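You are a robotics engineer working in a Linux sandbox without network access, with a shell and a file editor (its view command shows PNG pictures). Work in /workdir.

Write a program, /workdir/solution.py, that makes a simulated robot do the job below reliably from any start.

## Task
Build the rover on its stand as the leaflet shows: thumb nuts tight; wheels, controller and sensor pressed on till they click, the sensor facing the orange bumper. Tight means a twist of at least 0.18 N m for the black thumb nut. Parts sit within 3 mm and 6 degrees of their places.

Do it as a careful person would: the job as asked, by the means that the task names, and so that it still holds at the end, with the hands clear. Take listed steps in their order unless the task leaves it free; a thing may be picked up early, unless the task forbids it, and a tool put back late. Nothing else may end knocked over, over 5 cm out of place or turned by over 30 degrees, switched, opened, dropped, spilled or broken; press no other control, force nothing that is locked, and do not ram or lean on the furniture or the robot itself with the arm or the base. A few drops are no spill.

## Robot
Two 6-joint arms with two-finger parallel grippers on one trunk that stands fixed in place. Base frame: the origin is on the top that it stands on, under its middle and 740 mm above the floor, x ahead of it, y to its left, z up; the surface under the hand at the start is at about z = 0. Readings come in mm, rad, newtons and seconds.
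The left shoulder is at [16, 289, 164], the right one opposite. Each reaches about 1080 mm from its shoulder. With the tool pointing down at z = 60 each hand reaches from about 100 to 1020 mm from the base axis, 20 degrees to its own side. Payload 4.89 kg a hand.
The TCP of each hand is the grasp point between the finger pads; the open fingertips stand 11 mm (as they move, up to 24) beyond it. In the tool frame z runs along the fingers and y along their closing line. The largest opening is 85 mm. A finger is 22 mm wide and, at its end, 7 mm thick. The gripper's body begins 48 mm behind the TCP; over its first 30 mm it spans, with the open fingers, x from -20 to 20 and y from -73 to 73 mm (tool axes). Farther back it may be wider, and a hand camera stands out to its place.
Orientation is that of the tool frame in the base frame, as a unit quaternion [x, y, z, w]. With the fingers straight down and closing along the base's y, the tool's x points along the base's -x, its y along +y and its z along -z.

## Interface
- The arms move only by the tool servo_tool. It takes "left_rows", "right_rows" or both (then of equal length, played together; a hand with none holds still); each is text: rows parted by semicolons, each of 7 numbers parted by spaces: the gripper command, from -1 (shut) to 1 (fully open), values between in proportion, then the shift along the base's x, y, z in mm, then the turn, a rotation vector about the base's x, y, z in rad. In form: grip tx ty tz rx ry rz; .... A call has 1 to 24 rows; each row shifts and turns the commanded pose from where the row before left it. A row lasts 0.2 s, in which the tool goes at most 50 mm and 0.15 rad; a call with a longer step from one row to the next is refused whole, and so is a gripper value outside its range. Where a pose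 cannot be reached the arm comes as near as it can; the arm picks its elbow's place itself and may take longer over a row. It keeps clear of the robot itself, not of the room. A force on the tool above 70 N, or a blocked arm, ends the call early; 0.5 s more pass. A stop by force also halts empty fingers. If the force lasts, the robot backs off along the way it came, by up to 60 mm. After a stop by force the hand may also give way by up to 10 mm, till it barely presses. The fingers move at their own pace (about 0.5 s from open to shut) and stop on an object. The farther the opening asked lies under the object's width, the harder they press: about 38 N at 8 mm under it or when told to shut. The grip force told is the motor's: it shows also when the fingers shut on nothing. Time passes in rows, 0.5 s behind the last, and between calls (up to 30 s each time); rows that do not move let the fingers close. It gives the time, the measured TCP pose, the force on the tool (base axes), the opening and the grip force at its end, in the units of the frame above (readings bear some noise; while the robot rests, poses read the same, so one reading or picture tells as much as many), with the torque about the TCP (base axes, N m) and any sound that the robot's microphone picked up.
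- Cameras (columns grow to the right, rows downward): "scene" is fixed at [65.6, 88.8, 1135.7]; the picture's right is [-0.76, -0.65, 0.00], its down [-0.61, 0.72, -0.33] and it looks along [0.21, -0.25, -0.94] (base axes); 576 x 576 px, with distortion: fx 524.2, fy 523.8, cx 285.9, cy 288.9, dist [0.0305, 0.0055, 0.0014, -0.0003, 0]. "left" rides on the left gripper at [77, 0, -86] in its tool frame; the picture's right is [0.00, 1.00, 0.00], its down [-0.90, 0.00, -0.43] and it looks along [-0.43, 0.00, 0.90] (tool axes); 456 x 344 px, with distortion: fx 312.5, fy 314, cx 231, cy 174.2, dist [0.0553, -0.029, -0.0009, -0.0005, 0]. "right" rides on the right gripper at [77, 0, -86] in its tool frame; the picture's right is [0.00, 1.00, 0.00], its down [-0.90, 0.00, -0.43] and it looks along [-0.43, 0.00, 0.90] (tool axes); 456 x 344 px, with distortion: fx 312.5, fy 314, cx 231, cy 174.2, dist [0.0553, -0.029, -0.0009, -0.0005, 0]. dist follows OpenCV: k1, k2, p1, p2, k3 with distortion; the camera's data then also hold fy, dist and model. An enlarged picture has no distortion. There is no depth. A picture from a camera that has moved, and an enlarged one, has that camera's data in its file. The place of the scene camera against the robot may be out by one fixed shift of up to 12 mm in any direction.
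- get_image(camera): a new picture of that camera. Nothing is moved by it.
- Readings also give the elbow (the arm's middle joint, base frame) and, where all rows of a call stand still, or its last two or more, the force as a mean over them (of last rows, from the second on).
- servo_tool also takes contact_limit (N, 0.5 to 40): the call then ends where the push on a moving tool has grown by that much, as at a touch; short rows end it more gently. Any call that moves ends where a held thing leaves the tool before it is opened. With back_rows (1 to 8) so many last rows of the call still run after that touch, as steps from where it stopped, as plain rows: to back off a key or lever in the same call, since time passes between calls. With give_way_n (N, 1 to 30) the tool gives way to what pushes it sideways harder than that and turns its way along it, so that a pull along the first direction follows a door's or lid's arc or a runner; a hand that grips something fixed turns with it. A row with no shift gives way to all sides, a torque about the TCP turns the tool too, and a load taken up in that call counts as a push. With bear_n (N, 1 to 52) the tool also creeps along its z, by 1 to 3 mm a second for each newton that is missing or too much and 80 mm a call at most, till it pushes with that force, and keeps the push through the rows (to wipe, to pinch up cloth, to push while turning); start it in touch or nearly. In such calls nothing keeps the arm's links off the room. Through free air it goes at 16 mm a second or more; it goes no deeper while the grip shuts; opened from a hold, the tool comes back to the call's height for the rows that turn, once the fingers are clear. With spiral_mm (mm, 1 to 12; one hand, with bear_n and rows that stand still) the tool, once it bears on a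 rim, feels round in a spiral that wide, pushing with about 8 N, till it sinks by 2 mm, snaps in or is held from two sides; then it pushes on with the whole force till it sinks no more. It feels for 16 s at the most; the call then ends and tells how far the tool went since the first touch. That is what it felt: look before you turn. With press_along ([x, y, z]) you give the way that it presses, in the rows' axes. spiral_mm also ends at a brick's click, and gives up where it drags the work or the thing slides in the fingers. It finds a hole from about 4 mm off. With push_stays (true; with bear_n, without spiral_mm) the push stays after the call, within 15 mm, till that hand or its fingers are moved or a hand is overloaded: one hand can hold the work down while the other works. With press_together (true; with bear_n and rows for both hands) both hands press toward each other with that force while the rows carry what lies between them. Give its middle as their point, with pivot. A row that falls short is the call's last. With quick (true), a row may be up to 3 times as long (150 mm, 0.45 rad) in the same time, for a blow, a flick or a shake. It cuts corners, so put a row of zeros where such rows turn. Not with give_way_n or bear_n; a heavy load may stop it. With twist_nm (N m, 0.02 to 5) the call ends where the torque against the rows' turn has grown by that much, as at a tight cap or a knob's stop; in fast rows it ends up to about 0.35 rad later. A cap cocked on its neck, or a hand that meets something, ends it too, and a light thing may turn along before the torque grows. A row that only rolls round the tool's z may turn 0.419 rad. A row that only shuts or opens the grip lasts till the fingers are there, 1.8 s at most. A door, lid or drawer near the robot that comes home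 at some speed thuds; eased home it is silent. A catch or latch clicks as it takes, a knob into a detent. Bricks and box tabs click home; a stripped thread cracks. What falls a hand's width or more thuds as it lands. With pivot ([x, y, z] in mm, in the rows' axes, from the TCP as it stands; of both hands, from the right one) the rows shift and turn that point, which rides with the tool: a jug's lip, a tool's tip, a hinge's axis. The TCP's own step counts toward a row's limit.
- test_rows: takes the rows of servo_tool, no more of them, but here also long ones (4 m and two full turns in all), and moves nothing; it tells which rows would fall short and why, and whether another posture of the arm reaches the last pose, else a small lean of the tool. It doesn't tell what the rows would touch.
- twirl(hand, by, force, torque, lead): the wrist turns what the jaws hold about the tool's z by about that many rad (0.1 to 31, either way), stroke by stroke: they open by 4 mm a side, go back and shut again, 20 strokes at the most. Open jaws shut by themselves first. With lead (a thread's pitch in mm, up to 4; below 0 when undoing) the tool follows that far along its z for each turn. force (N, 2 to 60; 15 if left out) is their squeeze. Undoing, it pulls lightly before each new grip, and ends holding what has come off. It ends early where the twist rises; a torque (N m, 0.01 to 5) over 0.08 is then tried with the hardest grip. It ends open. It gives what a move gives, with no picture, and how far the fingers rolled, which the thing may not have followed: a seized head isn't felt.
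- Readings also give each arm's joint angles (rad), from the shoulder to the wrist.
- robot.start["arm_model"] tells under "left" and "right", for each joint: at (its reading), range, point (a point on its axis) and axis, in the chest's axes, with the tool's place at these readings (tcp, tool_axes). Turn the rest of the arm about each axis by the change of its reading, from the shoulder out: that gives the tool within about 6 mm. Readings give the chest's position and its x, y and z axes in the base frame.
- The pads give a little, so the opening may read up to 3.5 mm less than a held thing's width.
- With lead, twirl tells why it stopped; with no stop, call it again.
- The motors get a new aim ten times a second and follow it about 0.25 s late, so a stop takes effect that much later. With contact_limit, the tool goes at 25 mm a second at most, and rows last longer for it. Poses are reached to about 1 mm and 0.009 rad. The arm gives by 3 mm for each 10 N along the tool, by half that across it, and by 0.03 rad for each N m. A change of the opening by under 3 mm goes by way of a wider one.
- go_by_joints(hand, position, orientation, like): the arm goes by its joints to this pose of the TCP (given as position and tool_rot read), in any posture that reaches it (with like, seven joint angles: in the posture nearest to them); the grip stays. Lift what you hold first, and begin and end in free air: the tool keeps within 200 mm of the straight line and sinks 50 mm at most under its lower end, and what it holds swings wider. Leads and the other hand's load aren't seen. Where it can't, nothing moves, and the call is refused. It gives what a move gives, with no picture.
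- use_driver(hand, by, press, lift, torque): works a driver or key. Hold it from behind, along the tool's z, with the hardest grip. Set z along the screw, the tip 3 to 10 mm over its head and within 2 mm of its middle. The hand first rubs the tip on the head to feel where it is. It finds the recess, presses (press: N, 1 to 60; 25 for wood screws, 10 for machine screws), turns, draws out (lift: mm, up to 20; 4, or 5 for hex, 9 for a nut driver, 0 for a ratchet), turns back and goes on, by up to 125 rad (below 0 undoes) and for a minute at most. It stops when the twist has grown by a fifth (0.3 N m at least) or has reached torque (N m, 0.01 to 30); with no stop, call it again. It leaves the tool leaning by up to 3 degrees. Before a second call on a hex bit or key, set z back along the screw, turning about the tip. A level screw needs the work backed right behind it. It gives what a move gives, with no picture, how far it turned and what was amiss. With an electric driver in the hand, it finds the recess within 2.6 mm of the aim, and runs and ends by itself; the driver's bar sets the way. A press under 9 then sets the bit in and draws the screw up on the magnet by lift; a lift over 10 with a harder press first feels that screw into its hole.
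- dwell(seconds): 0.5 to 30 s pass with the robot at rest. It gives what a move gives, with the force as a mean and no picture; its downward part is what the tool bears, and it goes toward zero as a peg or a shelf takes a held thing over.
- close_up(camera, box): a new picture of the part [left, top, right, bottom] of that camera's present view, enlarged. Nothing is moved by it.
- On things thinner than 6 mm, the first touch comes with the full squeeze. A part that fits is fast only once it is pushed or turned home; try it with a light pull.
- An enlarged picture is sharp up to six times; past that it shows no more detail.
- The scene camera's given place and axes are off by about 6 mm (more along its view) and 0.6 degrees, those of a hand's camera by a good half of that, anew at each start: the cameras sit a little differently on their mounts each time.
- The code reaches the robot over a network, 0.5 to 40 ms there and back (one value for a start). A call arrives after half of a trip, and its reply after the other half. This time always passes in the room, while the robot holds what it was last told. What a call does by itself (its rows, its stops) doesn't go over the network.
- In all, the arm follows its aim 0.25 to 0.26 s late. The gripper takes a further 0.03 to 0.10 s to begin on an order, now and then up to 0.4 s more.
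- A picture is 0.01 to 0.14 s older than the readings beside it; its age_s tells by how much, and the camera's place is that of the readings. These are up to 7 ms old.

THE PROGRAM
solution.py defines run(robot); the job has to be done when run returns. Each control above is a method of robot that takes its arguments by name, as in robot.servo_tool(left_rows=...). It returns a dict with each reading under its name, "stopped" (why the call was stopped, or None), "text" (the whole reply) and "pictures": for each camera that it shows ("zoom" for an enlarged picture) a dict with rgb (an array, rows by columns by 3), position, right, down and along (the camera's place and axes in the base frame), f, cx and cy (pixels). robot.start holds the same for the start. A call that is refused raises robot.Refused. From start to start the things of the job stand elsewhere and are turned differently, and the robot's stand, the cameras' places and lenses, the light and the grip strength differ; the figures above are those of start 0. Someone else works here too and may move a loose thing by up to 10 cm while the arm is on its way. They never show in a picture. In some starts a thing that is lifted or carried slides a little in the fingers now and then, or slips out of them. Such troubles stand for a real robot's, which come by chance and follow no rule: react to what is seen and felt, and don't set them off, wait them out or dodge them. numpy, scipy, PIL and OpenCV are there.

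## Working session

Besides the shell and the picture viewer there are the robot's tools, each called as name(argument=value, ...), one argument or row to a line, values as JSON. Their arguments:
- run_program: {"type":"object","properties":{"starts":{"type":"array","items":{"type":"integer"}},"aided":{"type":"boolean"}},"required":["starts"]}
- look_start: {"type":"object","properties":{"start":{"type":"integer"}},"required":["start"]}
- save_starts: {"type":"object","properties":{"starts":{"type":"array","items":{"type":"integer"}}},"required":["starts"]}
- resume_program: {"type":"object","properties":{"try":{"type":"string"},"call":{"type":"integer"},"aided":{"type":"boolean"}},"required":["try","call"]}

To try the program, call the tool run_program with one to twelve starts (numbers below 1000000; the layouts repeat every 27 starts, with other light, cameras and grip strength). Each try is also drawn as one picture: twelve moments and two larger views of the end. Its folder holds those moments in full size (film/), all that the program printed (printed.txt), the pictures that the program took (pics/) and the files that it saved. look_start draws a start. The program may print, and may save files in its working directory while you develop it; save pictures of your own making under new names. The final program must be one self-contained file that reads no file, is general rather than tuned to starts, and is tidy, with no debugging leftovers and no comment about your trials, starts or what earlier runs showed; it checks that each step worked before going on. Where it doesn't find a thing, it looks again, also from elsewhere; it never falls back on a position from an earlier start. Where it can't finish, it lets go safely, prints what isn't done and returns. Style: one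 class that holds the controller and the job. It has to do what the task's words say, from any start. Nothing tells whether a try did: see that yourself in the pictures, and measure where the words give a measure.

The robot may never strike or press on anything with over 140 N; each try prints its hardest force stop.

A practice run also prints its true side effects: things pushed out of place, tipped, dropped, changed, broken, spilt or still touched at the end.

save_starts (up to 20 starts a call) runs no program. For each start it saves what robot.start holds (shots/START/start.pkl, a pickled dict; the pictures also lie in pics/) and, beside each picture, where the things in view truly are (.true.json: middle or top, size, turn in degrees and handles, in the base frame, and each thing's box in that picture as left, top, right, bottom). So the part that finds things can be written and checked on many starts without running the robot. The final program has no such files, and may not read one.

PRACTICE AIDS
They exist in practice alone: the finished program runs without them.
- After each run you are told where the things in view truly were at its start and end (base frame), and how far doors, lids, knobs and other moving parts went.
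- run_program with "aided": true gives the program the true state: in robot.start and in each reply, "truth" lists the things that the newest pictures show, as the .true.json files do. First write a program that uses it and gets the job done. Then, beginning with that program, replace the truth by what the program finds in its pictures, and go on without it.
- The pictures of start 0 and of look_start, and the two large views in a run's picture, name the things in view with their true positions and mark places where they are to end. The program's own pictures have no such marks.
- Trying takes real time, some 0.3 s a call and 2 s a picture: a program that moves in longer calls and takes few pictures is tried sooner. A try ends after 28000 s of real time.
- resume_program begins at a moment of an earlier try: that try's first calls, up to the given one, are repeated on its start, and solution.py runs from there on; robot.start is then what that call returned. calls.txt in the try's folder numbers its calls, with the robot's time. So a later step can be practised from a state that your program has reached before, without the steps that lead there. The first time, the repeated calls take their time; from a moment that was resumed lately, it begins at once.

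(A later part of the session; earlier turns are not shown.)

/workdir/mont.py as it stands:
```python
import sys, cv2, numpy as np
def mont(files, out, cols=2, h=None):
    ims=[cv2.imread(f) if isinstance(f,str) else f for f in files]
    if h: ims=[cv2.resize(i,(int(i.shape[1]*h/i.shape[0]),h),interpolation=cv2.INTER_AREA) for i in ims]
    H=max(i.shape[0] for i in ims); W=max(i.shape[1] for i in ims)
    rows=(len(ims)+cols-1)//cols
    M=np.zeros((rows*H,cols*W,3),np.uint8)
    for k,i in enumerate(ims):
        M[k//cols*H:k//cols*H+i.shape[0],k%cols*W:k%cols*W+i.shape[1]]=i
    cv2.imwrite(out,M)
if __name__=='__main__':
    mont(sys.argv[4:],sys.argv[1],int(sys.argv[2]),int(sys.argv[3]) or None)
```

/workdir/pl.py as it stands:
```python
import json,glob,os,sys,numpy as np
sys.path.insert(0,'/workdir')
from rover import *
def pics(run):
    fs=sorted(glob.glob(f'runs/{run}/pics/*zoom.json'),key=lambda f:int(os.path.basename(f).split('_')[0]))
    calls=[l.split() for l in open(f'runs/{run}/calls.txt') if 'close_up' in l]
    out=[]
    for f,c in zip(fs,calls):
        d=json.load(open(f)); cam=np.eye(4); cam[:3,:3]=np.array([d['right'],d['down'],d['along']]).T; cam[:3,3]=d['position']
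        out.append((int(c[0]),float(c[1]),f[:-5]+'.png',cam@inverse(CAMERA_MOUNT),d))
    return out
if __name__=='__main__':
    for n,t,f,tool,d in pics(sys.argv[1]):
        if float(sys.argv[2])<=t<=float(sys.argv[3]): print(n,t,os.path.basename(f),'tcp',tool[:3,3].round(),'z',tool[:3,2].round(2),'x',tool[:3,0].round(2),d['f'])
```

View /workdir/tmp/a.png

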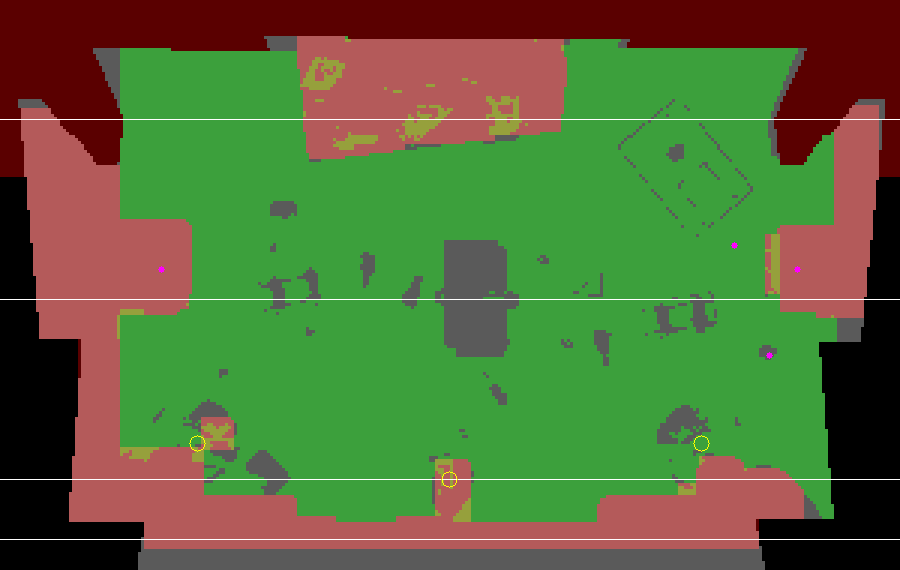

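View /workdir/tmp/b.png

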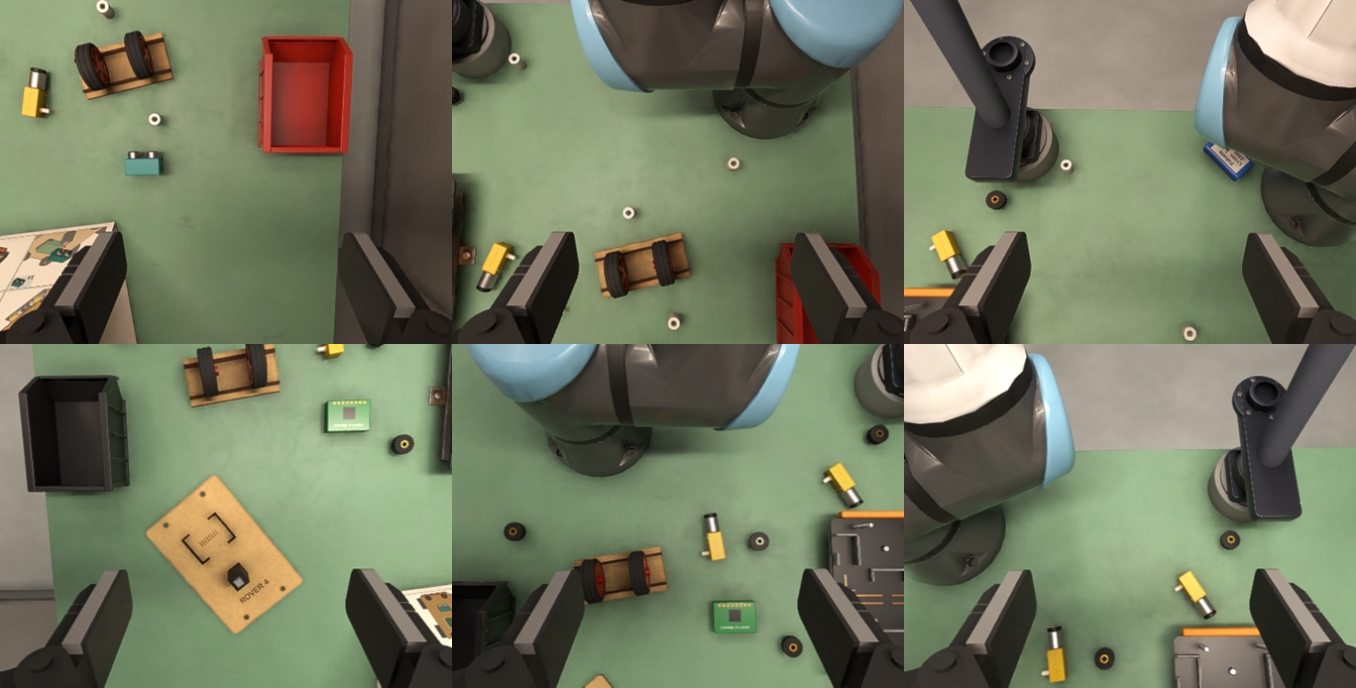

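```bash
cd /workdir && python3 pl.py 032_start22 0 100000 > tmp/p22.txt; wc -l tmp/p22.txt; awk '$NF<330' tmp/p22.txt | awk '$2<700' | cut -c1-90 | head -70; grep -c . runs/032_start22/printed.txt
```

```text
2298 tmp/p22.txt
8 8.5 009_zoom.png tcp [266.  88. 330.] z [-0.47 -0.   -0.88] x [-0.88  0.    0.47] 319.0
12 12.2 014_zoom.png tcp [299. -61. 207.] z [-0.11 -0.13 -0.98] x [-0.63 -0.75  0.18] 319.
16 15.9 018_zoom.png tcp [ 308. -130.  184.] z [-0.  0. -1.] x [-1. -0.  0.] 319.0
20 19.1 023_zoom.png tcp [369.  39. 189.] z [-0.5  -0.   -0.86] x [-0.86 -0.    0.5 ] 319.
24 23.4 028_zoom.png tcp [257. -78. 163.] z [-0.14  0.4  -0.91] x [-0.31  0.85  0.42] 319.
28 27.0 032_zoom.png tcp [376.  20. 157.] z [ 0.   -0.34 -0.94] x [-0.    0.94 -0.34] 319.
32 30.7 037_zoom.png tcp [322. -33. 193.] z [ 0.07  0.06 -1.  ] x [0.7  0.71 0.09] 319.0
35 35.9 041_zoom.png tcp [270.  91. 325.] z [-0.47  0.01 -0.88] x [-0.88  0.    0.47] 319.
52 42.4 059_zoom.png tcp [469. 100. 333.] z [-0.31  0.   -0.95] x [-0.95 -0.    0.31] 319.
58 46.7 065_zoom.png tcp [449. 392. 335.] z [-0.31 -0.01 -0.95] x [-0.95  0.    0.31] 319.
63 50.8 071_zoom.png tcp [262. 298. 323.] z [-0.53  0.   -0.85] x [-0.85 -0.    0.53] 319.
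68 55.4 077_zoom.png tcp [171. 163. 323.] z [-0.67  0.   -0.74] x [-0.74  0.    0.67] 319.
78 67.5 089_zoom.png tcp [291. -45. 207.] z [-0.11  0.14 -0.98] x [-0.63  0.75  0.17] 319.
82 71.1 093_zoom.png tcp [304.  33. 180.] z [ 0. -0. -1.] x [-1.  0. -0.] 319.0
86 74.4 098_zoom.png tcp [ 366. -136.  187.] z [-0.5  -0.   -0.87] x [-0.87  0.01  0.5 ] 3
90 78.6 103_zoom.png tcp [255. -16. 163.] z [-0.14 -0.4  -0.9 ] x [-0.31 -0.85  0.43] 319.
94 82.3 107_zoom.png tcp [ 372. -117.  155.] z [ 0.    0.34 -0.94] x [ 0.   -0.94 -0.34] 3
98 86.0 112_zoom.png tcp [319. -63. 192.] z [ 0.07 -0.06 -1.  ] x [ 0.7  -0.7   0.09] 319.
101 91.5 116_zoom.png tcp [270. -88. 325.] z [-0.47 -0.01 -0.88] x [-0.88  0.    0.47] 319
108 96.0 123_zoom.png tcp [471. -95. 332.] z [-0.31 -0.   -0.95] x [-0.95  0.    0.31] 319
114 100.8 130_zoom.png tcp [ 447. -390.  330.] z [-0.31 -0.01 -0.95] x [-0.95 -0.    0.31]
119 104.9 136_zoom.png tcp [ 262. -293.  322.] z [-0.52 -0.   -0.85] x [-0.85  0.    0.52]
124 108.8 142_zoom.png tcp [ 172. -155.  324.] z [-0.67 -0.01 -0.74] x [-0.74  0.    0.67]
128 111.9 146_zoom.png tcp [269. -86. 327.] z [-0.47 -0.   -0.88] x [-0.88 -0.    0.47] 31
131 114.2 149_zoom.png tcp [469. -98. 332.] z [-0.31 -0.   -0.95] x [-0.95  0.    0.31] 31
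134 117.0 153_zoom.png tcp [ 450. -386.  331.] z [-0.31 -0.01 -0.95] x [-0.95  0.    0.31]
137 119.4 156_zoom.png tcp [ 261. -295.  324.] z [-0.53 -0.   -0.85] x [-0.85 -0.    0.53]
141 122.2 160_zoom.png tcp [ 173. -159.  317.] z [-0.67 -0.01 -0.74] x [-0.74 -0.    0.67]
147 130.8 167_zoom.png tcp [270.  92. 327.] z [-0.46  0.   -0.89] x [-0.89 -0.    0.46] 31
150 133.2 170_zoom.png tcp [469. 100. 330.] z [-0.31  0.   -0.95] x [-0.95 -0.    0.31] 31
153 136.0 174_zoom.png tcp [446. 392. 332.] z [-0.31  0.   -0.95] x [-0.95  0.    0.31] 31
157 138.5 178_zoom.png tcp [260. 304. 322.] z [-0.53 -0.   -0.85] x [-0.85  0.    0.53] 31
162 141.3 184_zoom.png tcp [173. 162. 321.] z [-0.67  0.   -0.74] x [-0.74  0.    0.67] 31
165 144.2 187_zoom.png tcp [251. -48. 229.] z [-0.  0. -1.] x [-1. -0.  0.] 319.0
168 146.2 190_zoom.png tcp [334. -51. 232.] z [-0.42  0.   -0.91] x [-0.91  0.    0.42] 31
172 149.3 195_zoom.png tcp [277.  -4. 225.] z [ 0. -0. -1.] x [-0.51  0.86 -0.  ] 319.0
175 153.7 198_zoom.png tcp [275. -93. 227.] z [ 0. -0. -1.] x [-0.5  -0.87  0.  ] 319.0
179 157.7 203_zoom.png tcp [ 396. -103.  201.] z [-0.66  0.38 -0.64] x [-0.56  0.32  0.77]
182 161.7 206_zoom.png tcp [330.  -4. 225.] z [ 0.01 -0.   -1.  ] x [0.5  0.87 0.  ] 319.0
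200 191.6 227_zoom.png tcp [270. -85. 327.] z [-0.47 -0.   -0.88] x [-0.88 -0.    0.47] 31
203 194.1 230_zoom.png tcp [470. -97. 335.] z [-0.31 -0.   -0.95] x [-0.95  0.    0.31] 31
206 196.8 234_zoom.png tcp [ 447. -389.  333.] z [-0.31 -0.01 -0.95] x [-0.95 -0.    0.31]
209 199.2 237_zoom.png tcp [ 259. -298.  324.] z [-0.53 -0.   -0.85] x [-0.85  0.    0.53]
214 202.0 242_zoom.png tcp [ 171. -158.  325.] z [-0.67 -0.01 -0.74] x [-0.74  0.    0.67]
218 210.3 247_zoom.png tcp [267.  93. 325.] z [-0.47  0.   -0.88] x [-0.88 -0.    0.47] 31
221 212.7 250_zoom.png tcp [466. 101. 334.] z [-0.31  0.01 -0.95] x [-0.95  0.    0.31] 31
224 215.5 253_zoom.png tcp [448. 394. 331.] z [-0.31  0.   -0.95] x [-0.95  0.    0.31] 31
228 217.9 257_zoom.png tcp [261. 301. 325.] z [-0.53  0.   -0.85] x [-0.85 -0.    0.53] 31
234 220.8 263_zoom.png tcp [171. 164. 320.] z [-0.67  0.   -0.75] x [-0.75 -0.    0.67] 31
239 223.9 269_zoom.png tcp [249. -51. 223.] z [-0. -0. -1.] x [-1. -0.  0.] 319.0
242 225.9 272_zoom.png tcp [335. -49. 231.] z [-0.42 -0.   -0.91] x [-0.91 -0.    0.42] 31
245 228.9 275_zoom.png tcp [276.  -4. 225.] z [ 0. -0. -1.] x [-0.5   0.87 -0.  ] 319.0
248 233.3 278_zoom.png tcp [276. -93. 226.] z [ 0.  0. -1.] x [-0.5  -0.87 -0.  ] 319.0
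252 237.3 283_zoom.png tcp [ 395. -104.  199.] z [-0.66  0.38 -0.65] x [-0.56  0.32  0.76]
255 241.3 286_zoom.png tcp [327.  -4. 225.] z [ 0.  0. -1.] x [0.5  0.87 0.  ] 319.0
350 400.2 390_zoom.png tcp [185. 166. 204.] z [-0.13  0.22 -0.97] x [ 0.49 -0.84 -0.25] 31
354 409.0 394_zoom.png tcp [101. 252. 234.] z [ 0.37  0.21 -0.91] x [0.78 0.46 0.42] 319.0
359 416.4 400_zoom.png tcp [ 93. 211. 228.] z [ 0.  0. -1.] x [-0.5  -0.87 -0.  ] 319.0
363 420.2 404_zoom.png tcp [269.  92. 323.] z [-0.47 -0.   -0.88] x [-0.88  0.    0.47] 31
366 422.6 407_zoom.png tcp [467. 103. 330.] z [-0.31 -0.   -0.95] x [-0.95  0.    0.31] 31
369 425.3 410_zoom.png tcp [446. 393. 331.] z [-0.31 -0.   -0.95] x [-0.95 -0.    0.31] 31
372 427.8 413_zoom.png tcp [263. 303. 321.] z [-0.53 -0.   -0.85] x [-0.85 -0.    0.53] 31
378 430.7 419_zoom.png tcp [170. 163. 321.] z [-0.67  0.   -0.74] x [-0.74 -0.    0.67] 31
384 440.0 426_zoom.png tcp [272. -88. 329.] z [-0.47 -0.   -0.89] x [-0.89  0.    0.47] 31
387 442.5 429_zoom.png tcp [472. -97. 333.] z [-0.31 -0.01 -0.95] x [-0.95  0.    0.31] 31
390 445.3 432_zoom.png tcp [ 450. -387.  331.] z [-0.31 -0.   -0.95] x [-0.95  0.    0.31]
393 447.7 435_zoom.png tcp [ 262. -294.  327.] z [-0.53 -0.01 -0.85] x [-0.85  0.    0.53]
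398 450.5 440_zoom.png tcp [ 172. -158.  323.] z [-0.67 -0.   -0.74] x [-0.74 -0.    0.67]
402 453.6 444_zoom.png tcp [251. -48. 227.] z [-0.   -0.01 -1.  ] x [-1. -0.  0.] 319.0
407 455.7 449_zoom.png tcp [334. -48. 232.] z [-0.42 -0.   -0.91] x [-0.91 -0.    0.42] 31
10
```

```bash
cd /workdir && python3 - <<'E'
from mont import mont
import cv2
P='runs/032_start22/pics/%s_zoom.png'
ims=[cv2.imread(P%n) for n in ('130','136','142','065','071','077')]
ims.append(cv2.imread('runs/032_start22/pics/000_scene.png')[200:480,260:576])
mont([cv2.resize(i,None,fx=1.2,fy=1.2) for i in ims],'tmp/a.png',3)
E
awk '$2>100 && $2<420' tmp/p22.txt | awk '$NF>330' | cut -c1-100 | head -90
```

```text
115 101.2 131_zoom.png tcp [ 448. -390.  330.] z [-0.31 -0.01 -0.95] x [-0.95 -0.    0.31] 598.7
116 102.2 132_zoom.png tcp [ 447. -390.  330.] z [-0.31 -0.01 -0.95] x [-0.95 -0.    0.31] 1834.4
120 105.5 137_zoom.png tcp [ 262. -293.  322.] z [-0.53 -0.   -0.85] x [-0.85  0.    0.53] 1661.7
121 106.2 138_zoom.png tcp [ 262. -293.  322.] z [-0.52 -0.   -0.85] x [-0.85  0.    0.52] 1827.1
125 109.7 143_zoom.png tcp [ 172. -155.  324.] z [-0.67 -0.01 -0.74] x [-0.74  0.    0.67] 1834.4
138 119.5 157_zoom.png tcp [ 262. -295.  324.] z [-0.53 -0.   -0.85] x [-0.85 -0.    0.53] 1304.4
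142 122.3 161_zoom.png tcp [ 173. -159.  317.] z [-0.67 -0.01 -0.74] x [-0.74 -0.    0.67] 1139.2
143 122.4 162_zoom.png tcp [ 173. -158.  317.] z [-0.67 -0.01 -0.74] x [-0.74 -0.    0.67] 1093.3
154 136.1 175_zoom.png tcp [446. 392. 332.] z [-0.31  0.   -0.95] x [-0.95  0.    0.31] 1358.4
158 138.6 179_zoom.png tcp [260. 304. 322.] z [-0.53 -0.   -0.85] x [-0.85  0.    0.53] 1305.4
159 138.7 180_zoom.png tcp [260. 304. 322.] z [-0.53 -0.   -0.85] x [-0.85  0.    0.53] 1220.0
169 146.3 191_zoom.png tcp [334. -51. 232.] z [-0.42  0.   -0.91] x [-0.91  0.    0.42] 1038.0
176 153.8 199_zoom.png tcp [275. -93. 227.] z [ 0. -0. -1.] x [-0.5  -0.87  0.  ] 1077.5
183 161.8 207_zoom.png tcp [330.  -4. 225.] z [ 0.01 -0.   -1.  ] x [0.5  0.87 0.  ] 1558.9
184 162.0 208_zoom.png tcp [330.  -4. 225.] z [ 0.01 -0.   -1.  ] x [0.5  0.87 0.  ] 865.4
189 173.1 214_zoom.png tcp [ 187. -239.  130.] z [ 0.13 -0.23 -0.96] x [-0.48  0.84 -0.26] 753.5
193 178.2 219_zoom.png tcp [ 274. -318.  111.] z [-0.67  0.38 -0.64] x [-0.56  0.32  0.76] 726.9
197 183.3 223_zoom.png tcp [ 233. -240.  130.] z [-0.13 -0.22 -0.97] x [ 0.48  0.84 -0.26] 753.5
210 199.3 238_zoom.png tcp [ 259. -298.  324.] z [-0.53 -0.   -0.85] x [-0.85 -0.    0.53] 1304.4
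211 199.4 239_zoom.png tcp [ 259. -298.  324.] z [-0.53 -0.   -0.85] x [-0.85 -0.    0.53] 1160.6
225 215.6 254_zoom.png tcp [448. 394. 331.] z [-0.31  0.   -0.95] x [-0.95  0.    0.31] 1358.4
229 218.1 258_zoom.png tcp [261. 301. 325.] z [-0.53  0.   -0.85] x [-0.85 -0.    0.53] 1305.4
230 218.2 259_zoom.png tcp [261. 301. 325.] z [-0.53  0.   -0.85] x [-0.85 -0.    0.53] 1220.0
231 218.3 260_zoom.png tcp [261. 301. 325.] z [-0.53  0.   -0.85] x [-0.85 -0.    0.53] 1225.8
235 221.0 264_zoom.png tcp [171. 164. 320.] z [-0.67  0.   -0.75] x [-0.75 -0.    0.67] 1384.7
236 221.1 265_zoom.png tcp [171. 164. 320.] z [-0.67  0.   -0.75] x [-0.75 -0.    0.67] 1157.6
249 233.4 280_zoom.png tcp [276. -94. 226.] z [ 0.  0. -1.] x [-0.5  -0.87 -0.  ] 1069.1
256 241.4 287_zoom.png tcp [327.  -4. 225.] z [ 0.  0. -1.] x [0.5  0.87 0.  ] 865.4
260 246.7 292_zoom.png tcp [ 47. 214. 132.] z [-0.21  0.36 -0.91] x [-0.45  0.79  0.42] 692.3
264 249.6 296_zoom.png tcp [ 73. 176. 110.] z [-0.38  0.66 -0.64] x [-0.33  0.56  0.76] 726.9
268 255.4 300_zoom.png tcp [ 13. 203. 128.] z [ 0.13  0.23 -0.97] x [-0.48 -0.84 -0.26] 753.5
273 271.4 306_zoom.png tcp [  52. -215.  133.] z [-0.21 -0.37 -0.9 ] x [-0.46 -0.78  0.43] 692.3
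277 277.6 310_zoom.png tcp [  36. -196.  131.] z [-0.   -0.26 -0.97] x [ 0.    0.97 -0.26] 727.2
281 283.3 315_zoom.png tcp [ 101. -205.  112.] z [-0.66 -0.39 -0.64] x [-0.56 -0.32  0.77] 726.9
285 291.0 319_zoom.png tcp [ 308. -280.  135.] z [-0.37 -0.21 -0.91] x [-0.79 -0.45  0.42] 692.3
289 294.3 323_zoom.png tcp [ 319. -233.  112.] z [-0.38 -0.67 -0.64] x [-0.32 -0.56  0.77] 726.9
293 299.0 328_zoom.png tcp [ 347. -334.  112.] z [-0.66  0.38 -0.64] x [-0.56  0.32  0.77] 726.9
297 308.0 332_zoom.png tcp [498. 145. 130.] z [ 0.26 -0.01 -0.97] x [-0.97  0.   -0.26] 727.2
301 311.8 336_zoom.png tcp [522. 186. 131.] z [ 0.13 -0.23 -0.97] x [-0.48  0.84 -0.26] 753.5
305 315.5 341_zoom.png tcp [567. 185. 131.] z [-0.13 -0.22 -0.97] x [ 0.48  0.84 -0.26] 753.5
311 331.3 348_zoom.png tcp [173. 278. 134.] z [-0.36  0.21 -0.91] x [-0.78  0.45  0.42] 692.3
315 334.6 352_zoom.png tcp [220. 294. 110.] z [-0.77  0.   -0.64] x [-0.64 -0.    0.77] 679.2
319 340.4 356_zoom.png tcp [168. 253. 128.] z [-0.13  0.22 -0.97] x [ 0.48 -0.84 -0.25] 753.5
324 354.5 362_zoom.png tcp [181. 235. 136.] z [-0. -0. -1.] x [ 1. -0. -0.] 679.2
328 357.8 366_zoom.png tcp [134. 218. 132.] z [ 0.37  0.21 -0.9 ] x [0.78 0.45 0.43] 692.3
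333 367.4 371_zoom.png tcp [172. 218. 136.] z [ 0. -0. -1.] x [ 0.5  -0.87  0.  ] 726.9
338 378.9 377_zoom.png tcp [ 17. 251. 108.] z [-0.38  0.66 -0.64] x [-0.32  0.56  0.76] 726.9
342 384.4 381_zoom.png tcp [-95. 314. 109.] z [ 0.77  0.   -0.64] x [ 0.64 -0.    0.77] 679.2
346 387.3 385_zoom.png tcp [-85. 277. 108.] z [ 0.66  0.38 -0.64] x [0.56 0.32 0.77] 726.9
355 409.1 395_zoom.png tcp [101. 252. 234.] z [ 0.37  0.21 -0.91] x [0.78 0.46 0.42] 1593.7
360 416.6 401_zoom.png tcp [ 93. 211. 228.] z [ 0.  0. -1.] x [-0.5  -0.87 -0.  ] 1698.0
```

View /workdir/tmp/a.png

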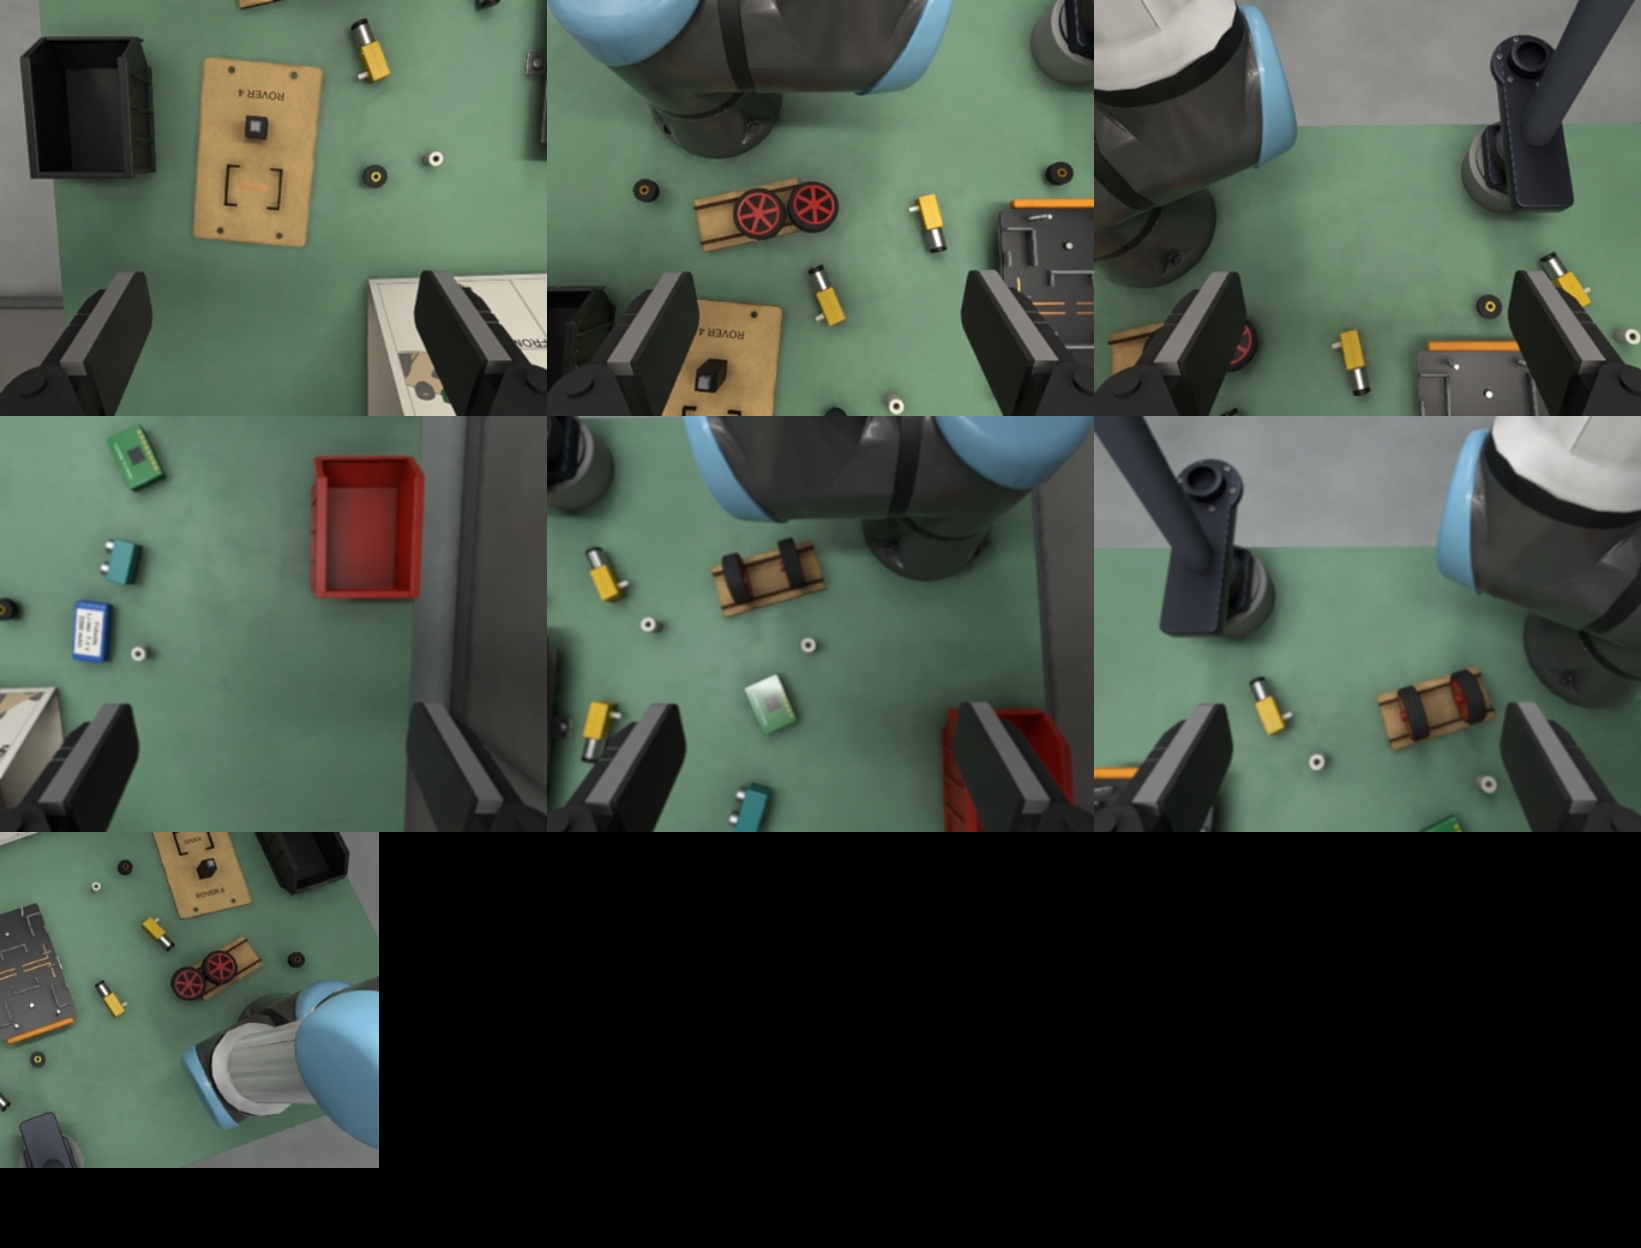

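```bash
cd /workdir && awk '$2>6600' tmp/p22.txt | awk '{print $2}' | wc -l; grep twirl runs/032_start22/calls.txt | tail -3; T=$(grep twirl runs/032_start22/calls.txt | tail -1 | cut -d' ' -f2); awk -v T=$T '$2>T' tmp/p22.txt | cut -c1-100 | head -110
```

```text
698
5559 7765.2 s twirl
5643 7907.1 s twirl
5644 7960.5 s twirl
5648 7964.1 5745_zoom.png tcp [389. -18. 172.] z [ 0.    0.01 -1.  ] x [-0.91 -0.42 -0.01] 1160.6
5654 7984.1 5751_zoom.png tcp [148. 192. 132.] z [-0.07  0.24 -0.97] x [ 0.27 -0.93 -0.25] 888.6
5657 7988.1 5754_zoom.png tcp [140. 215.  53.] z [-0.07  0.24 -0.97] x [ 0.27 -0.93 -0.25] 1058.4
5660 7989.8 5757_zoom.png tcp [140. 215.  51.] z [-0.07  0.25 -0.97] x [ 0.27 -0.93 -0.26] 1058.4
5667 8003.3 5764_zoom.png tcp [ 234. -152.   74.] z [ 0.   -0.25 -0.97] x [-0.01  0.97 -0.25] 559.6
5668 8003.4 5765_zoom.png tcp [ 234. -152.   74.] z [ 0.   -0.25 -0.97] x [-0.01  0.97 -0.25] 319.0
5671 8005.7 5768_zoom.png tcp [ 235. -144.   75.] z [ 0.   -0.25 -0.97] x [-0.01  0.97 -0.25] 1058.4
5674 8007.5 5771_zoom.png tcp [ 234. -143.   72.] z [-0.   -0.26 -0.97] x [-0.01  0.97 -0.26] 1058.4
5677 8009.2 5774_zoom.png tcp [ 234. -142.   71.] z [ 0.01 -0.25 -0.97] x [-0.01  0.97 -0.25] 1058.4
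5680 8011.0 5777_zoom.png tcp [ 235. -143.   72.] z [ 0.01 -0.26 -0.96] x [ 0.    0.96 -0.26] 1058.4
5689 8019.6 5786_zoom.png tcp [ 233. -114.  137.] z [ 0.   -0.26 -0.96] x [-0.    0.96 -0.26] 808.7
5695 8035.8 5792_zoom.png tcp [ 222. -304.   89.] z [-0.19 -0.68 -0.71] x [ 0.19  0.68 -0.71] 985.5
5698 8039.8 5795_zoom.png tcp [ 205. -362.   28.] z [-0.19 -0.68 -0.71] x [ 0.19  0.68 -0.71] 1058.4
5701 8041.5 5798_zoom.png tcp [ 203. -364.   29.] z [-0.19 -0.68 -0.71] x [ 0.19  0.68 -0.71] 1058.4
5704 8043.3 5801_zoom.png tcp [ 203. -362.   29.] z [-0.19 -0.68 -0.7 ] x [ 0.19  0.68 -0.71] 1058.4
5707 8045.0 5804_zoom.png tcp [ 203. -362.   29.] z [-0.19 -0.68 -0.7 ] x [ 0.19  0.68 -0.71] 1058.4
5715 8059.7 5812_zoom.png tcp [240.  53.  58.] z [-0.5 -0.7 -0.5] x [ 0.5  -0.71  0.5 ] 706.0
5716 8060.2 5813_zoom.png tcp [240.  53.  58.] z [-0.5 -0.7 -0.5] x [ 0.5  -0.71  0.5 ] 319.0
5719 8062.9 5816_zoom.png tcp [250.  43.  68.] z [-0.53 -0.66 -0.53] x [ 0.46 -0.75  0.47] 1058.4
5722 8064.6 5819_zoom.png tcp [249.  43.  70.] z [-0.53 -0.65 -0.54] x [ 0.46 -0.76  0.47] 1058.4
5730 8083.6 5827_zoom.png tcp [239.  51.  78.] z [-0.52 -0.65 -0.55] x [ 0.44 -0.76  0.48] 786.3
5731 8084.1 5828_zoom.png tcp [239.  51.  78.] z [-0.52 -0.65 -0.55] x [ 0.44 -0.76  0.48] 319.0
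5734 8086.6 5831_zoom.png tcp [249.  42.  70.] z [-0.53 -0.65 -0.54] x [ 0.46 -0.76  0.47] 1058.4
5737 8088.4 5834_zoom.png tcp [249.  42.  69.] z [-0.53 -0.65 -0.54] x [ 0.46 -0.76  0.47] 1058.4
5740 8090.2 5837_zoom.png tcp [249.  43.  70.] z [-0.53 -0.65 -0.54] x [ 0.46 -0.76  0.47] 1058.4
5749 8116.1 5846_zoom.png tcp [248.  48.  71.] z [-0.54 -0.66 -0.53] x [ 0.47 -0.75  0.46] 782.2
5750 8116.5 5847_zoom.png tcp [248.  48.  71.] z [-0.54 -0.66 -0.53] x [ 0.47 -0.75  0.46] 319.0
5753 8118.6 5850_zoom.png tcp [249.  44.  69.] z [-0.54 -0.65 -0.53] x [ 0.45 -0.76  0.47] 1058.4
5756 8120.4 5853_zoom.png tcp [248.  43.  69.] z [-0.53 -0.66 -0.54] x [ 0.46 -0.75  0.47] 1058.4
5759 8122.2 5856_zoom.png tcp [249.  42.  70.] z [-0.53 -0.65 -0.54] x [ 0.45 -0.76  0.47] 1058.4
5762 8123.9 5859_zoom.png tcp [249.  43.  70.] z [-0.53 -0.66 -0.53] x [ 0.46 -0.75  0.47] 1058.4
5825 8209.7 5922_zoom.png tcp [328.  54. 230.] z [-0.  0. -1.] x [-0.5  -0.87 -0.  ] 319.0
5826 8209.8 5923_zoom.png tcp [328.  54. 230.] z [-0.  0. -1.] x [-0.5  -0.87 -0.  ] 1000.4
5827 8210.0 5924_zoom.png tcp [328.  54. 230.] z [-0.  0. -1.] x [-0.5  -0.87 -0.  ] 957.0
5828 8210.1 5925_zoom.png tcp [328.  54. 230.] z [-0.  0. -1.] x [-0.5  -0.87 -0.  ] 1129.1
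5829 8210.1 5926_zoom.png tcp [328.  54. 230.] z [-0.  0. -1.] x [-0.5  -0.87 -0.  ] 1039.2
5830 8210.2 5927_zoom.png tcp [328.  54. 230.] z [-0.  0. -1.] x [-0.5  -0.87 -0.  ] 1032.1
5833 8213.0 5930_zoom.png tcp [389.  54. 231.] z [ 0.  0. -1.] x [ 0.5  -0.86  0.  ] 319.0
5834 8213.1 5931_zoom.png tcp [389.  54. 231.] z [ 0.  0. -1.] x [ 0.5  -0.86  0.  ] 1102.7
5835 8213.3 5932_zoom.png tcp [389.  54. 231.] z [ 0.  0. -1.] x [ 0.5  -0.86  0.  ] 952.0
5836 8213.4 5933_zoom.png tcp [389.  54. 231.] z [ 0.  0. -1.] x [ 0.5  -0.86  0.  ] 873.5
5837 8213.5 5934_zoom.png tcp [389.  54. 231.] z [ 0.  0. -1.] x [ 0.5  -0.86  0.  ] 1313.0
5838 8213.7 5935_zoom.png tcp [389.  54. 231.] z [ 0.  0. -1.] x [ 0.5  -0.86  0.  ] 1128.7
5843 8224.3 5940_zoom.png tcp [306. 223. 148.] z [-0.   -0.01 -1.  ] x [-0.86 -0.5   0.  ] 726.9
5847 8228.0 5944_zoom.png tcp [306. 239. 149.] z [-0. -0. -1.] x [-0.87  0.5  -0.  ] 726.9
5851 8231.9 5948_zoom.png tcp [348. 247. 147.] z [-0.37 -0.22 -0.9 ] x [-0.78 -0.46  0.43] 692.3
5856 8242.4 5953_zoom.png tcp [323. 236. 125.] z [-0. -0. -1.] x [-0.97  0.25  0.  ] 985.5
5859 8246.3 5956_zoom.png tcp [323. 237.  40.] z [-0. -0. -1.] x [-0.97  0.25  0.  ] 1058.4
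5862 8248.1 5959_zoom.png tcp [323. 239.  34.] z [-0. -0. -1.] x [-0.97  0.25  0.  ] 1058.4
5865 8249.9 5962_zoom.png tcp [324. 240.  35.] z [-0. -0. -1.] x [-0.97  0.26  0.  ] 1058.4
5877 8264.5 5974_zoom.png tcp [198. -11. 223.] z [-0.01  0.02 -1.  ] x [-0.5  -0.86 -0.01] 319.0
5878 8264.6 5975_zoom.png tcp [198. -11. 223.] z [-0.01  0.02 -1.  ] x [-0.5  -0.86 -0.01] 1099.3
5879 8264.8 5976_zoom.png tcp [198. -11. 223.] z [-0.01  0.02 -1.  ] x [-0.5  -0.86 -0.01] 1226.6
5880 8264.9 5977_zoom.png tcp [198. -11. 223.] z [-0.01  0.02 -1.  ] x [-0.5  -0.86 -0.01] 1434.0
5884 8268.3 5981_zoom.png tcp [226.  64. 123.] z [-0. -0. -1.] x [-0.5  -0.86  0.  ] 726.9
5888 8272.0 5985_zoom.png tcp [220.  77. 122.] z [ 0.  0. -1.] x [-1. -0. -0.] 679.2
5892 8275.9 5989_zoom.png tcp [254. 105. 119.] z [-0.22 -0.37 -0.9 ] x [-0.46 -0.78  0.43] 692.3
5897 8288.4 5994_zoom.png tcp [321. 111.  62.] z [-0.81 -0.33 -0.49] x [-0.46 -0.16  0.87] 836.7
5905 8297.6 6002_zoom.png tcp [173.  81. 230.] z [ 0.    0.01 -1.  ] x [-1.  0. -0.] 319.0
5906 8297.7 6003_zoom.png tcp [173.  81. 230.] z [ 0.    0.01 -1.  ] x [-1.  0. -0.] 965.8
5907 8297.8 6004_zoom.png tcp [173.  81. 230.] z [ 0.    0.01 -1.  ] x [-1.  0. -0.] 1247.2
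5908 8298.0 6005_zoom.png tcp [173.  81. 230.] z [ 0.    0.01 -1.  ] x [-1.  0. -0.] 1314.9
5909 8298.1 6006_zoom.png tcp [173.  81. 230.] z [ 0.    0.01 -1.  ] x [-1.  0. -0.] 1691.5
5913 8301.4 6010_zoom.png tcp [209.  79. 120.] z [ 0. -0. -1.] x [-1. -0. -0.] 679.2
5917 8305.1 6014_zoom.png tcp [217.  95. 121.] z [ 0. -0. -1.] x [-0.5   0.86 -0.  ] 726.9
5921 8309.0 6018_zoom.png tcp [260.  79. 119.] z [-0.42 -0.   -0.91] x [-0.91  0.    0.42] 648.7
5926 8324.0 6023_zoom.png tcp [293. 108.  84.] z [-0.65 -0.27 -0.71] x [ 0.66  0.27 -0.7 ] 1013.4
5934 8333.5 6031_zoom.png tcp [263. 138. 232.] z [-0.01  0.01 -1.  ] x [ 0.5   0.87 -0.  ] 319.0
5935 8333.6 6032_zoom.png tcp [263. 138. 232.] z [-0.01  0.01 -1.  ] x [ 0.5   0.87 -0.  ] 1042.3
5936 8333.8 6033_zoom.png tcp [263. 138. 232.] z [-0.01  0.01 -1.  ] x [ 0.5   0.87 -0.  ] 952.9
5937 8333.9 6034_zoom.png tcp [263. 138. 232.] z [-0.01  0.01 -1.  ] x [ 0.5   0.87 -0.  ] 1086.3
5941 8337.2 6038_zoom.png tcp [234.  96. 121.] z [-0.  0. -1.] x [0.5  0.87 0.  ] 726.9
5945 8340.9 6042_zoom.png tcp [218.  96. 121.] z [-0.01  0.   -1.  ] x [-0.5   0.87  0.01] 726.9
5949 8344.8 6046_zoom.png tcp [211.  52. 118.] z [ 0.21  0.37 -0.9 ] x [0.45 0.78 0.43] 692.3
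5955 8364.5 6052_zoom.png tcp [ 240. -261.   93.] z [-0.46 -0.51 -0.72] x [-0.75 -0.21  0.63] 808.7
5958 8368.5 6055_zoom.png tcp [ 205. -303.   31.] z [-0.45 -0.51 -0.73] x [-0.75 -0.22  0.62] 1058.4
5961 8370.2 6058_zoom.png tcp [ 203. -299.   33.] z [-0.45 -0.51 -0.73] x [-0.76 -0.21  0.62] 1058.4
5964 8372.0 6061_zoom.png tcp [ 203. -299.   33.] z [-0.45 -0.51 -0.73] x [-0.76 -0.21  0.62] 1058.4
5967 8373.8 6064_zoom.png tcp [ 203. -299.   33.] z [-0.45 -0.52 -0.72] x [-0.75 -0.22  0.63] 1058.4
5974 8386.7 6072_zoom.png tcp [236.  56.  67.] z [-0.18 -0.7  -0.69] x [-0.19  0.71 -0.68] 563.7
5979 8396.3 6077_zoom.png tcp [ 345. -242.   51.] z [-0.7   0.68 -0.22] x [ 0.72  0.68 -0.16] 563.7
5986 8405.8 6084_zoom.png tcp [ 331. -165.  233.] z [ 0.    0.01 -1.  ] x [0.   1.   0.01] 319.0
5987 8405.8 6085_zoom.png tcp [ 331. -165.  233.] z [ 0.    0.01 -1.  ] x [0.   1.   0.01] 873.5
5991 8411.0 6089_zoom.png tcp [ 240. -146.  125.] z [ 0.01 -0.01 -1.  ] x [-1.   -0.   -0.01] 679.2
5995 8415.5 6093_zoom.png tcp [ 256. -178.  120.] z [ 0.    0.42 -0.91] x [-0.    0.91  0.42] 648.7
6000 8425.1 6098_zoom.png tcp [ 274. -145.  123.] z [-0.    0.01 -1.  ] x [ 1. -0. -0.] 679.2
6006 8444.7 6104_zoom.png tcp [ 290. -226.   64.] z [-0.33  0.8  -0.5 ] x [-0.2   0.46  0.86] 817.6
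6009 8448.6 6107_zoom.png tcp [ 261. -156.   19.] z [-0.33  0.8  -0.51] x [-0.2   0.47  0.86] 1058.4
6012 8450.4 6110_zoom.png tcp [ 261. -155.   22.] z [-0.33  0.8  -0.5 ] x [-0.19  0.46  0.87] 1058.4
6015 8452.1 6113_zoom.png tcp [ 261. -156.   22.] z [-0.33  0.8  -0.5 ] x [-0.2   0.46  0.87] 1058.4
6018 8453.9 6116_zoom.png tcp [ 261. -156.   23.] z [-0.34  0.8  -0.5 ] x [-0.19  0.46  0.87] 1058.4
6027 8469.9 6125_zoom.png tcp [235.  53.  62.] z [-0.01 -0.5  -0.86] x [ 0.    0.86 -0.5 ] 544.8
6028 8470.4 6126_zoom.png tcp [235.  53.  62.] z [-0.01 -0.5  -0.86] x [ 0.    0.86 -0.5 ] 319.0
6031 8472.5 6129_zoom.png tcp [235.  46.  63.] z [-0.01 -0.5  -0.87] x [-0.01  0.87 -0.5 ] 1058.4
6034 8474.3 6132_zoom.png tcp [234.  46.  67.] z [-0.   -0.5  -0.87] x [-0.    0.87 -0.5 ] 1058.4
6037 8476.1 6135_zoom.png tcp [235.  46.  67.] z [-0.01 -0.49 -0.87] x [-0.01  0.87 -0.49] 1058.4
6045 8485.0 6143_zoom.png tcp [235.  53.  66.] z [-0.01 -0.49 -0.87] x [-0.01  0.87 -0.49] 544.6
6046 8485.0 6144_zoom.png tcp [235.  53.  66.] z [-0.01 -0.49 -0.87] x [-0.01  0.87 -0.49] 319.0
6049 8487.1 6147_zoom.png tcp [235.  47.  64.] z [-0.01 -0.5  -0.87] x [-0.01  0.87 -0.5 ] 1058.4
6052 8488.9 6150_zoom.png tcp [234.  46.  66.] z [-0.01 -0.49 -0.87] x [-0.01  0.87 -0.49] 1058.4
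6055 8490.7 6153_zoom.png tcp [234.  46.  66.] z [-0.01 -0.49 -0.87] x [-0.01  0.87 -0.49] 1058.4
6064 8500.5 6162_zoom.png tcp [235.  52.  66.] z [-0.01 -0.49 -0.87] x [-0.01  0.87 -0.49] 544.6
6065 8500.6 6163_zoom.png tcp [235.  51.  66.] z [-0.01 -0.49 -0.87] x [-0.01  0.87 -0.49] 319.0
6068 8502.7 6166_zoom.png tcp [234.  46.  63.] z [-0.01 -0.5  -0.86] x [-0.01  0.86 -0.5 ] 1058.4
6071 8504.5 6169_zoom.png tcp [236.  46.  67.] z [-0.01 -0.49 -0.87] x [-0.01  0.87 -0.49] 1058.4
6074 8506.2 6172_zoom.png tcp [235.  45.  66.] z [-0.01 -0.49 -0.87] x [-0.01  0.87 -0.49] 1058.4
6085 8524.8 6183_zoom.png tcp [335. 125.  44.] z [-0.5  -0.75 -0.44] x [ 0.87 -0.43 -0.26] 544.6
6095 8542.8 6193_zoom.png tcp [328. 114. 117.] z [-0.    0.02 -1.  ] x [-1.  0.  0.] 985.5
6099 8546.3 6197_zoom.png tcp [259. 113. 233.] z [-0. -0. -1.] x [-1.   -0.01  0.  ] 319.0
6100 8546.4 6198_zoom.png tcp [259. 113. 233.] z [-0. -0. -1.] x [-1.   -0.01  0.  ] 1022.6
```

```bash
cd /workdir && python3 - <<'E'
from mont import mont
import cv2
P='runs/032_start22/pics/%s_zoom.png'
L='5786 5792 5812 5813 5827 5828 5846 5847 5922 5930 5974 6052 6072 6084 6125 6126'.split()
ims=[cv2.putText(cv2.imread(P%n),n,(5,20),0,.7,(0,255,255),2) for n in L]
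mont(ims,'tmp/a.png',4,300)
E
awk '$1>=5708 && $1<=5825' runs/032_start22/calls.txt | awk '{printf "%s:%s:%s ", $1,$2,substr($4,1,2)}'
```

```text
5708:8046.0:se 5709:8047.1:se 5710:8047.3:te 5711:8052.6:se 5712:8058.0:se 5713:8058.7:se 5714:8059.7:dw 5715:8059.7:cl 5716:8060.2:cl 5717:8061.9:se 5718:8062.9:dw 5719:8062.9:cl 5720:8063.6:se 5721:8064.6:dw 5722:8064.6:cl 5723:8066.8:se 5724:8068.0:se 5725:8078.7:se 5726:8079.4:se 5727:8080.2:se 5728:8081.3:se 5729:8083.6:se 5730:8083.6:cl 5731:8084.1:cl 5732:8085.6:se 5733:8086.6:dw 5734:8086.6:cl 5735:8087.4:se 5736:8088.4:dw 5737:8088.4:cl 5738:8089.1:se 5739:8090.1:dw 5740:8090.2:cl 5741:8092.2:se 5742:8093.5:se 5743:8110.6:se 5744:8111.3:se 5745:8112.1:se 5746:8112.8:se 5747:8113.9:se 5748:8116.0:se 5749:8116.1:cl 5750:8116.5:cl 5751:8117.6:se 5752:8118.6:dw 5753:8118.6:cl 5754:8119.4:se 5755:8120.4:dw 5756:8120.4:cl 5757:8121.1:se 5758:8122.1:dw 5759:8122.2:cl 5760:8122.9:se 5761:8123.9:dw 5762:8123.9:cl 5763:8126.3:se 5764:8127.5:se 5765:8144.7:se 5766:8145.4:se 5767:8146.2:se 5768:8147.3:se 5769:8149.4:se 5770:8149.7:te 5771:8154.1:se 5772:8155.1:dw 5773:8155.3:te 5774:8156.7:se 5775:8157.7:dw 5776:8157.9:te 5777:8161.2:se 5778:8162.2:dw 5779:8162.3:te 5780:8164.7:se 5781:8165.7:dw 5782:8165.9:te 5783:8168.5:se 5784:8169.5:dw 5785:8169.6:te 5786:8170.8:se 5787:8171.8:dw 5788:8171.9:te 5789:8174.6:se 5790:8175.6:dw 5791:8175.7:te 5792:8177.3:se 5793:8178.3:dw 5794:8178.4:te 5795:8178.6:te 5796:8179.6:dw 5797:8179.8:te 5798:8179.9:te 5799:8181.0:dw 5800:8181.1:te 5801:8186.5:se 5802:8187.6:se 5803:8188.6:dw 5804:8188.8:te 5805:8190.1:se 5806:8191.1:dw 5807:8191.2:te 5808:8194.1:se 5809:8195.1:dw 5810:8195.3:te 5811:8197.7:se 5812:8198.7:dw 5813:8198.8:te 5814:8199.0:te 5815:8200.0:dw 5816:8200.1:te 5817:8200.3:te 5818:8201.3:dw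 5819:8202.3:se 5820:8203.2:se 5821:8204.4:se 5822:8205.7:se 5823:8206.2:te 5824:8209.7:se 5825:8209.7:cl 
```

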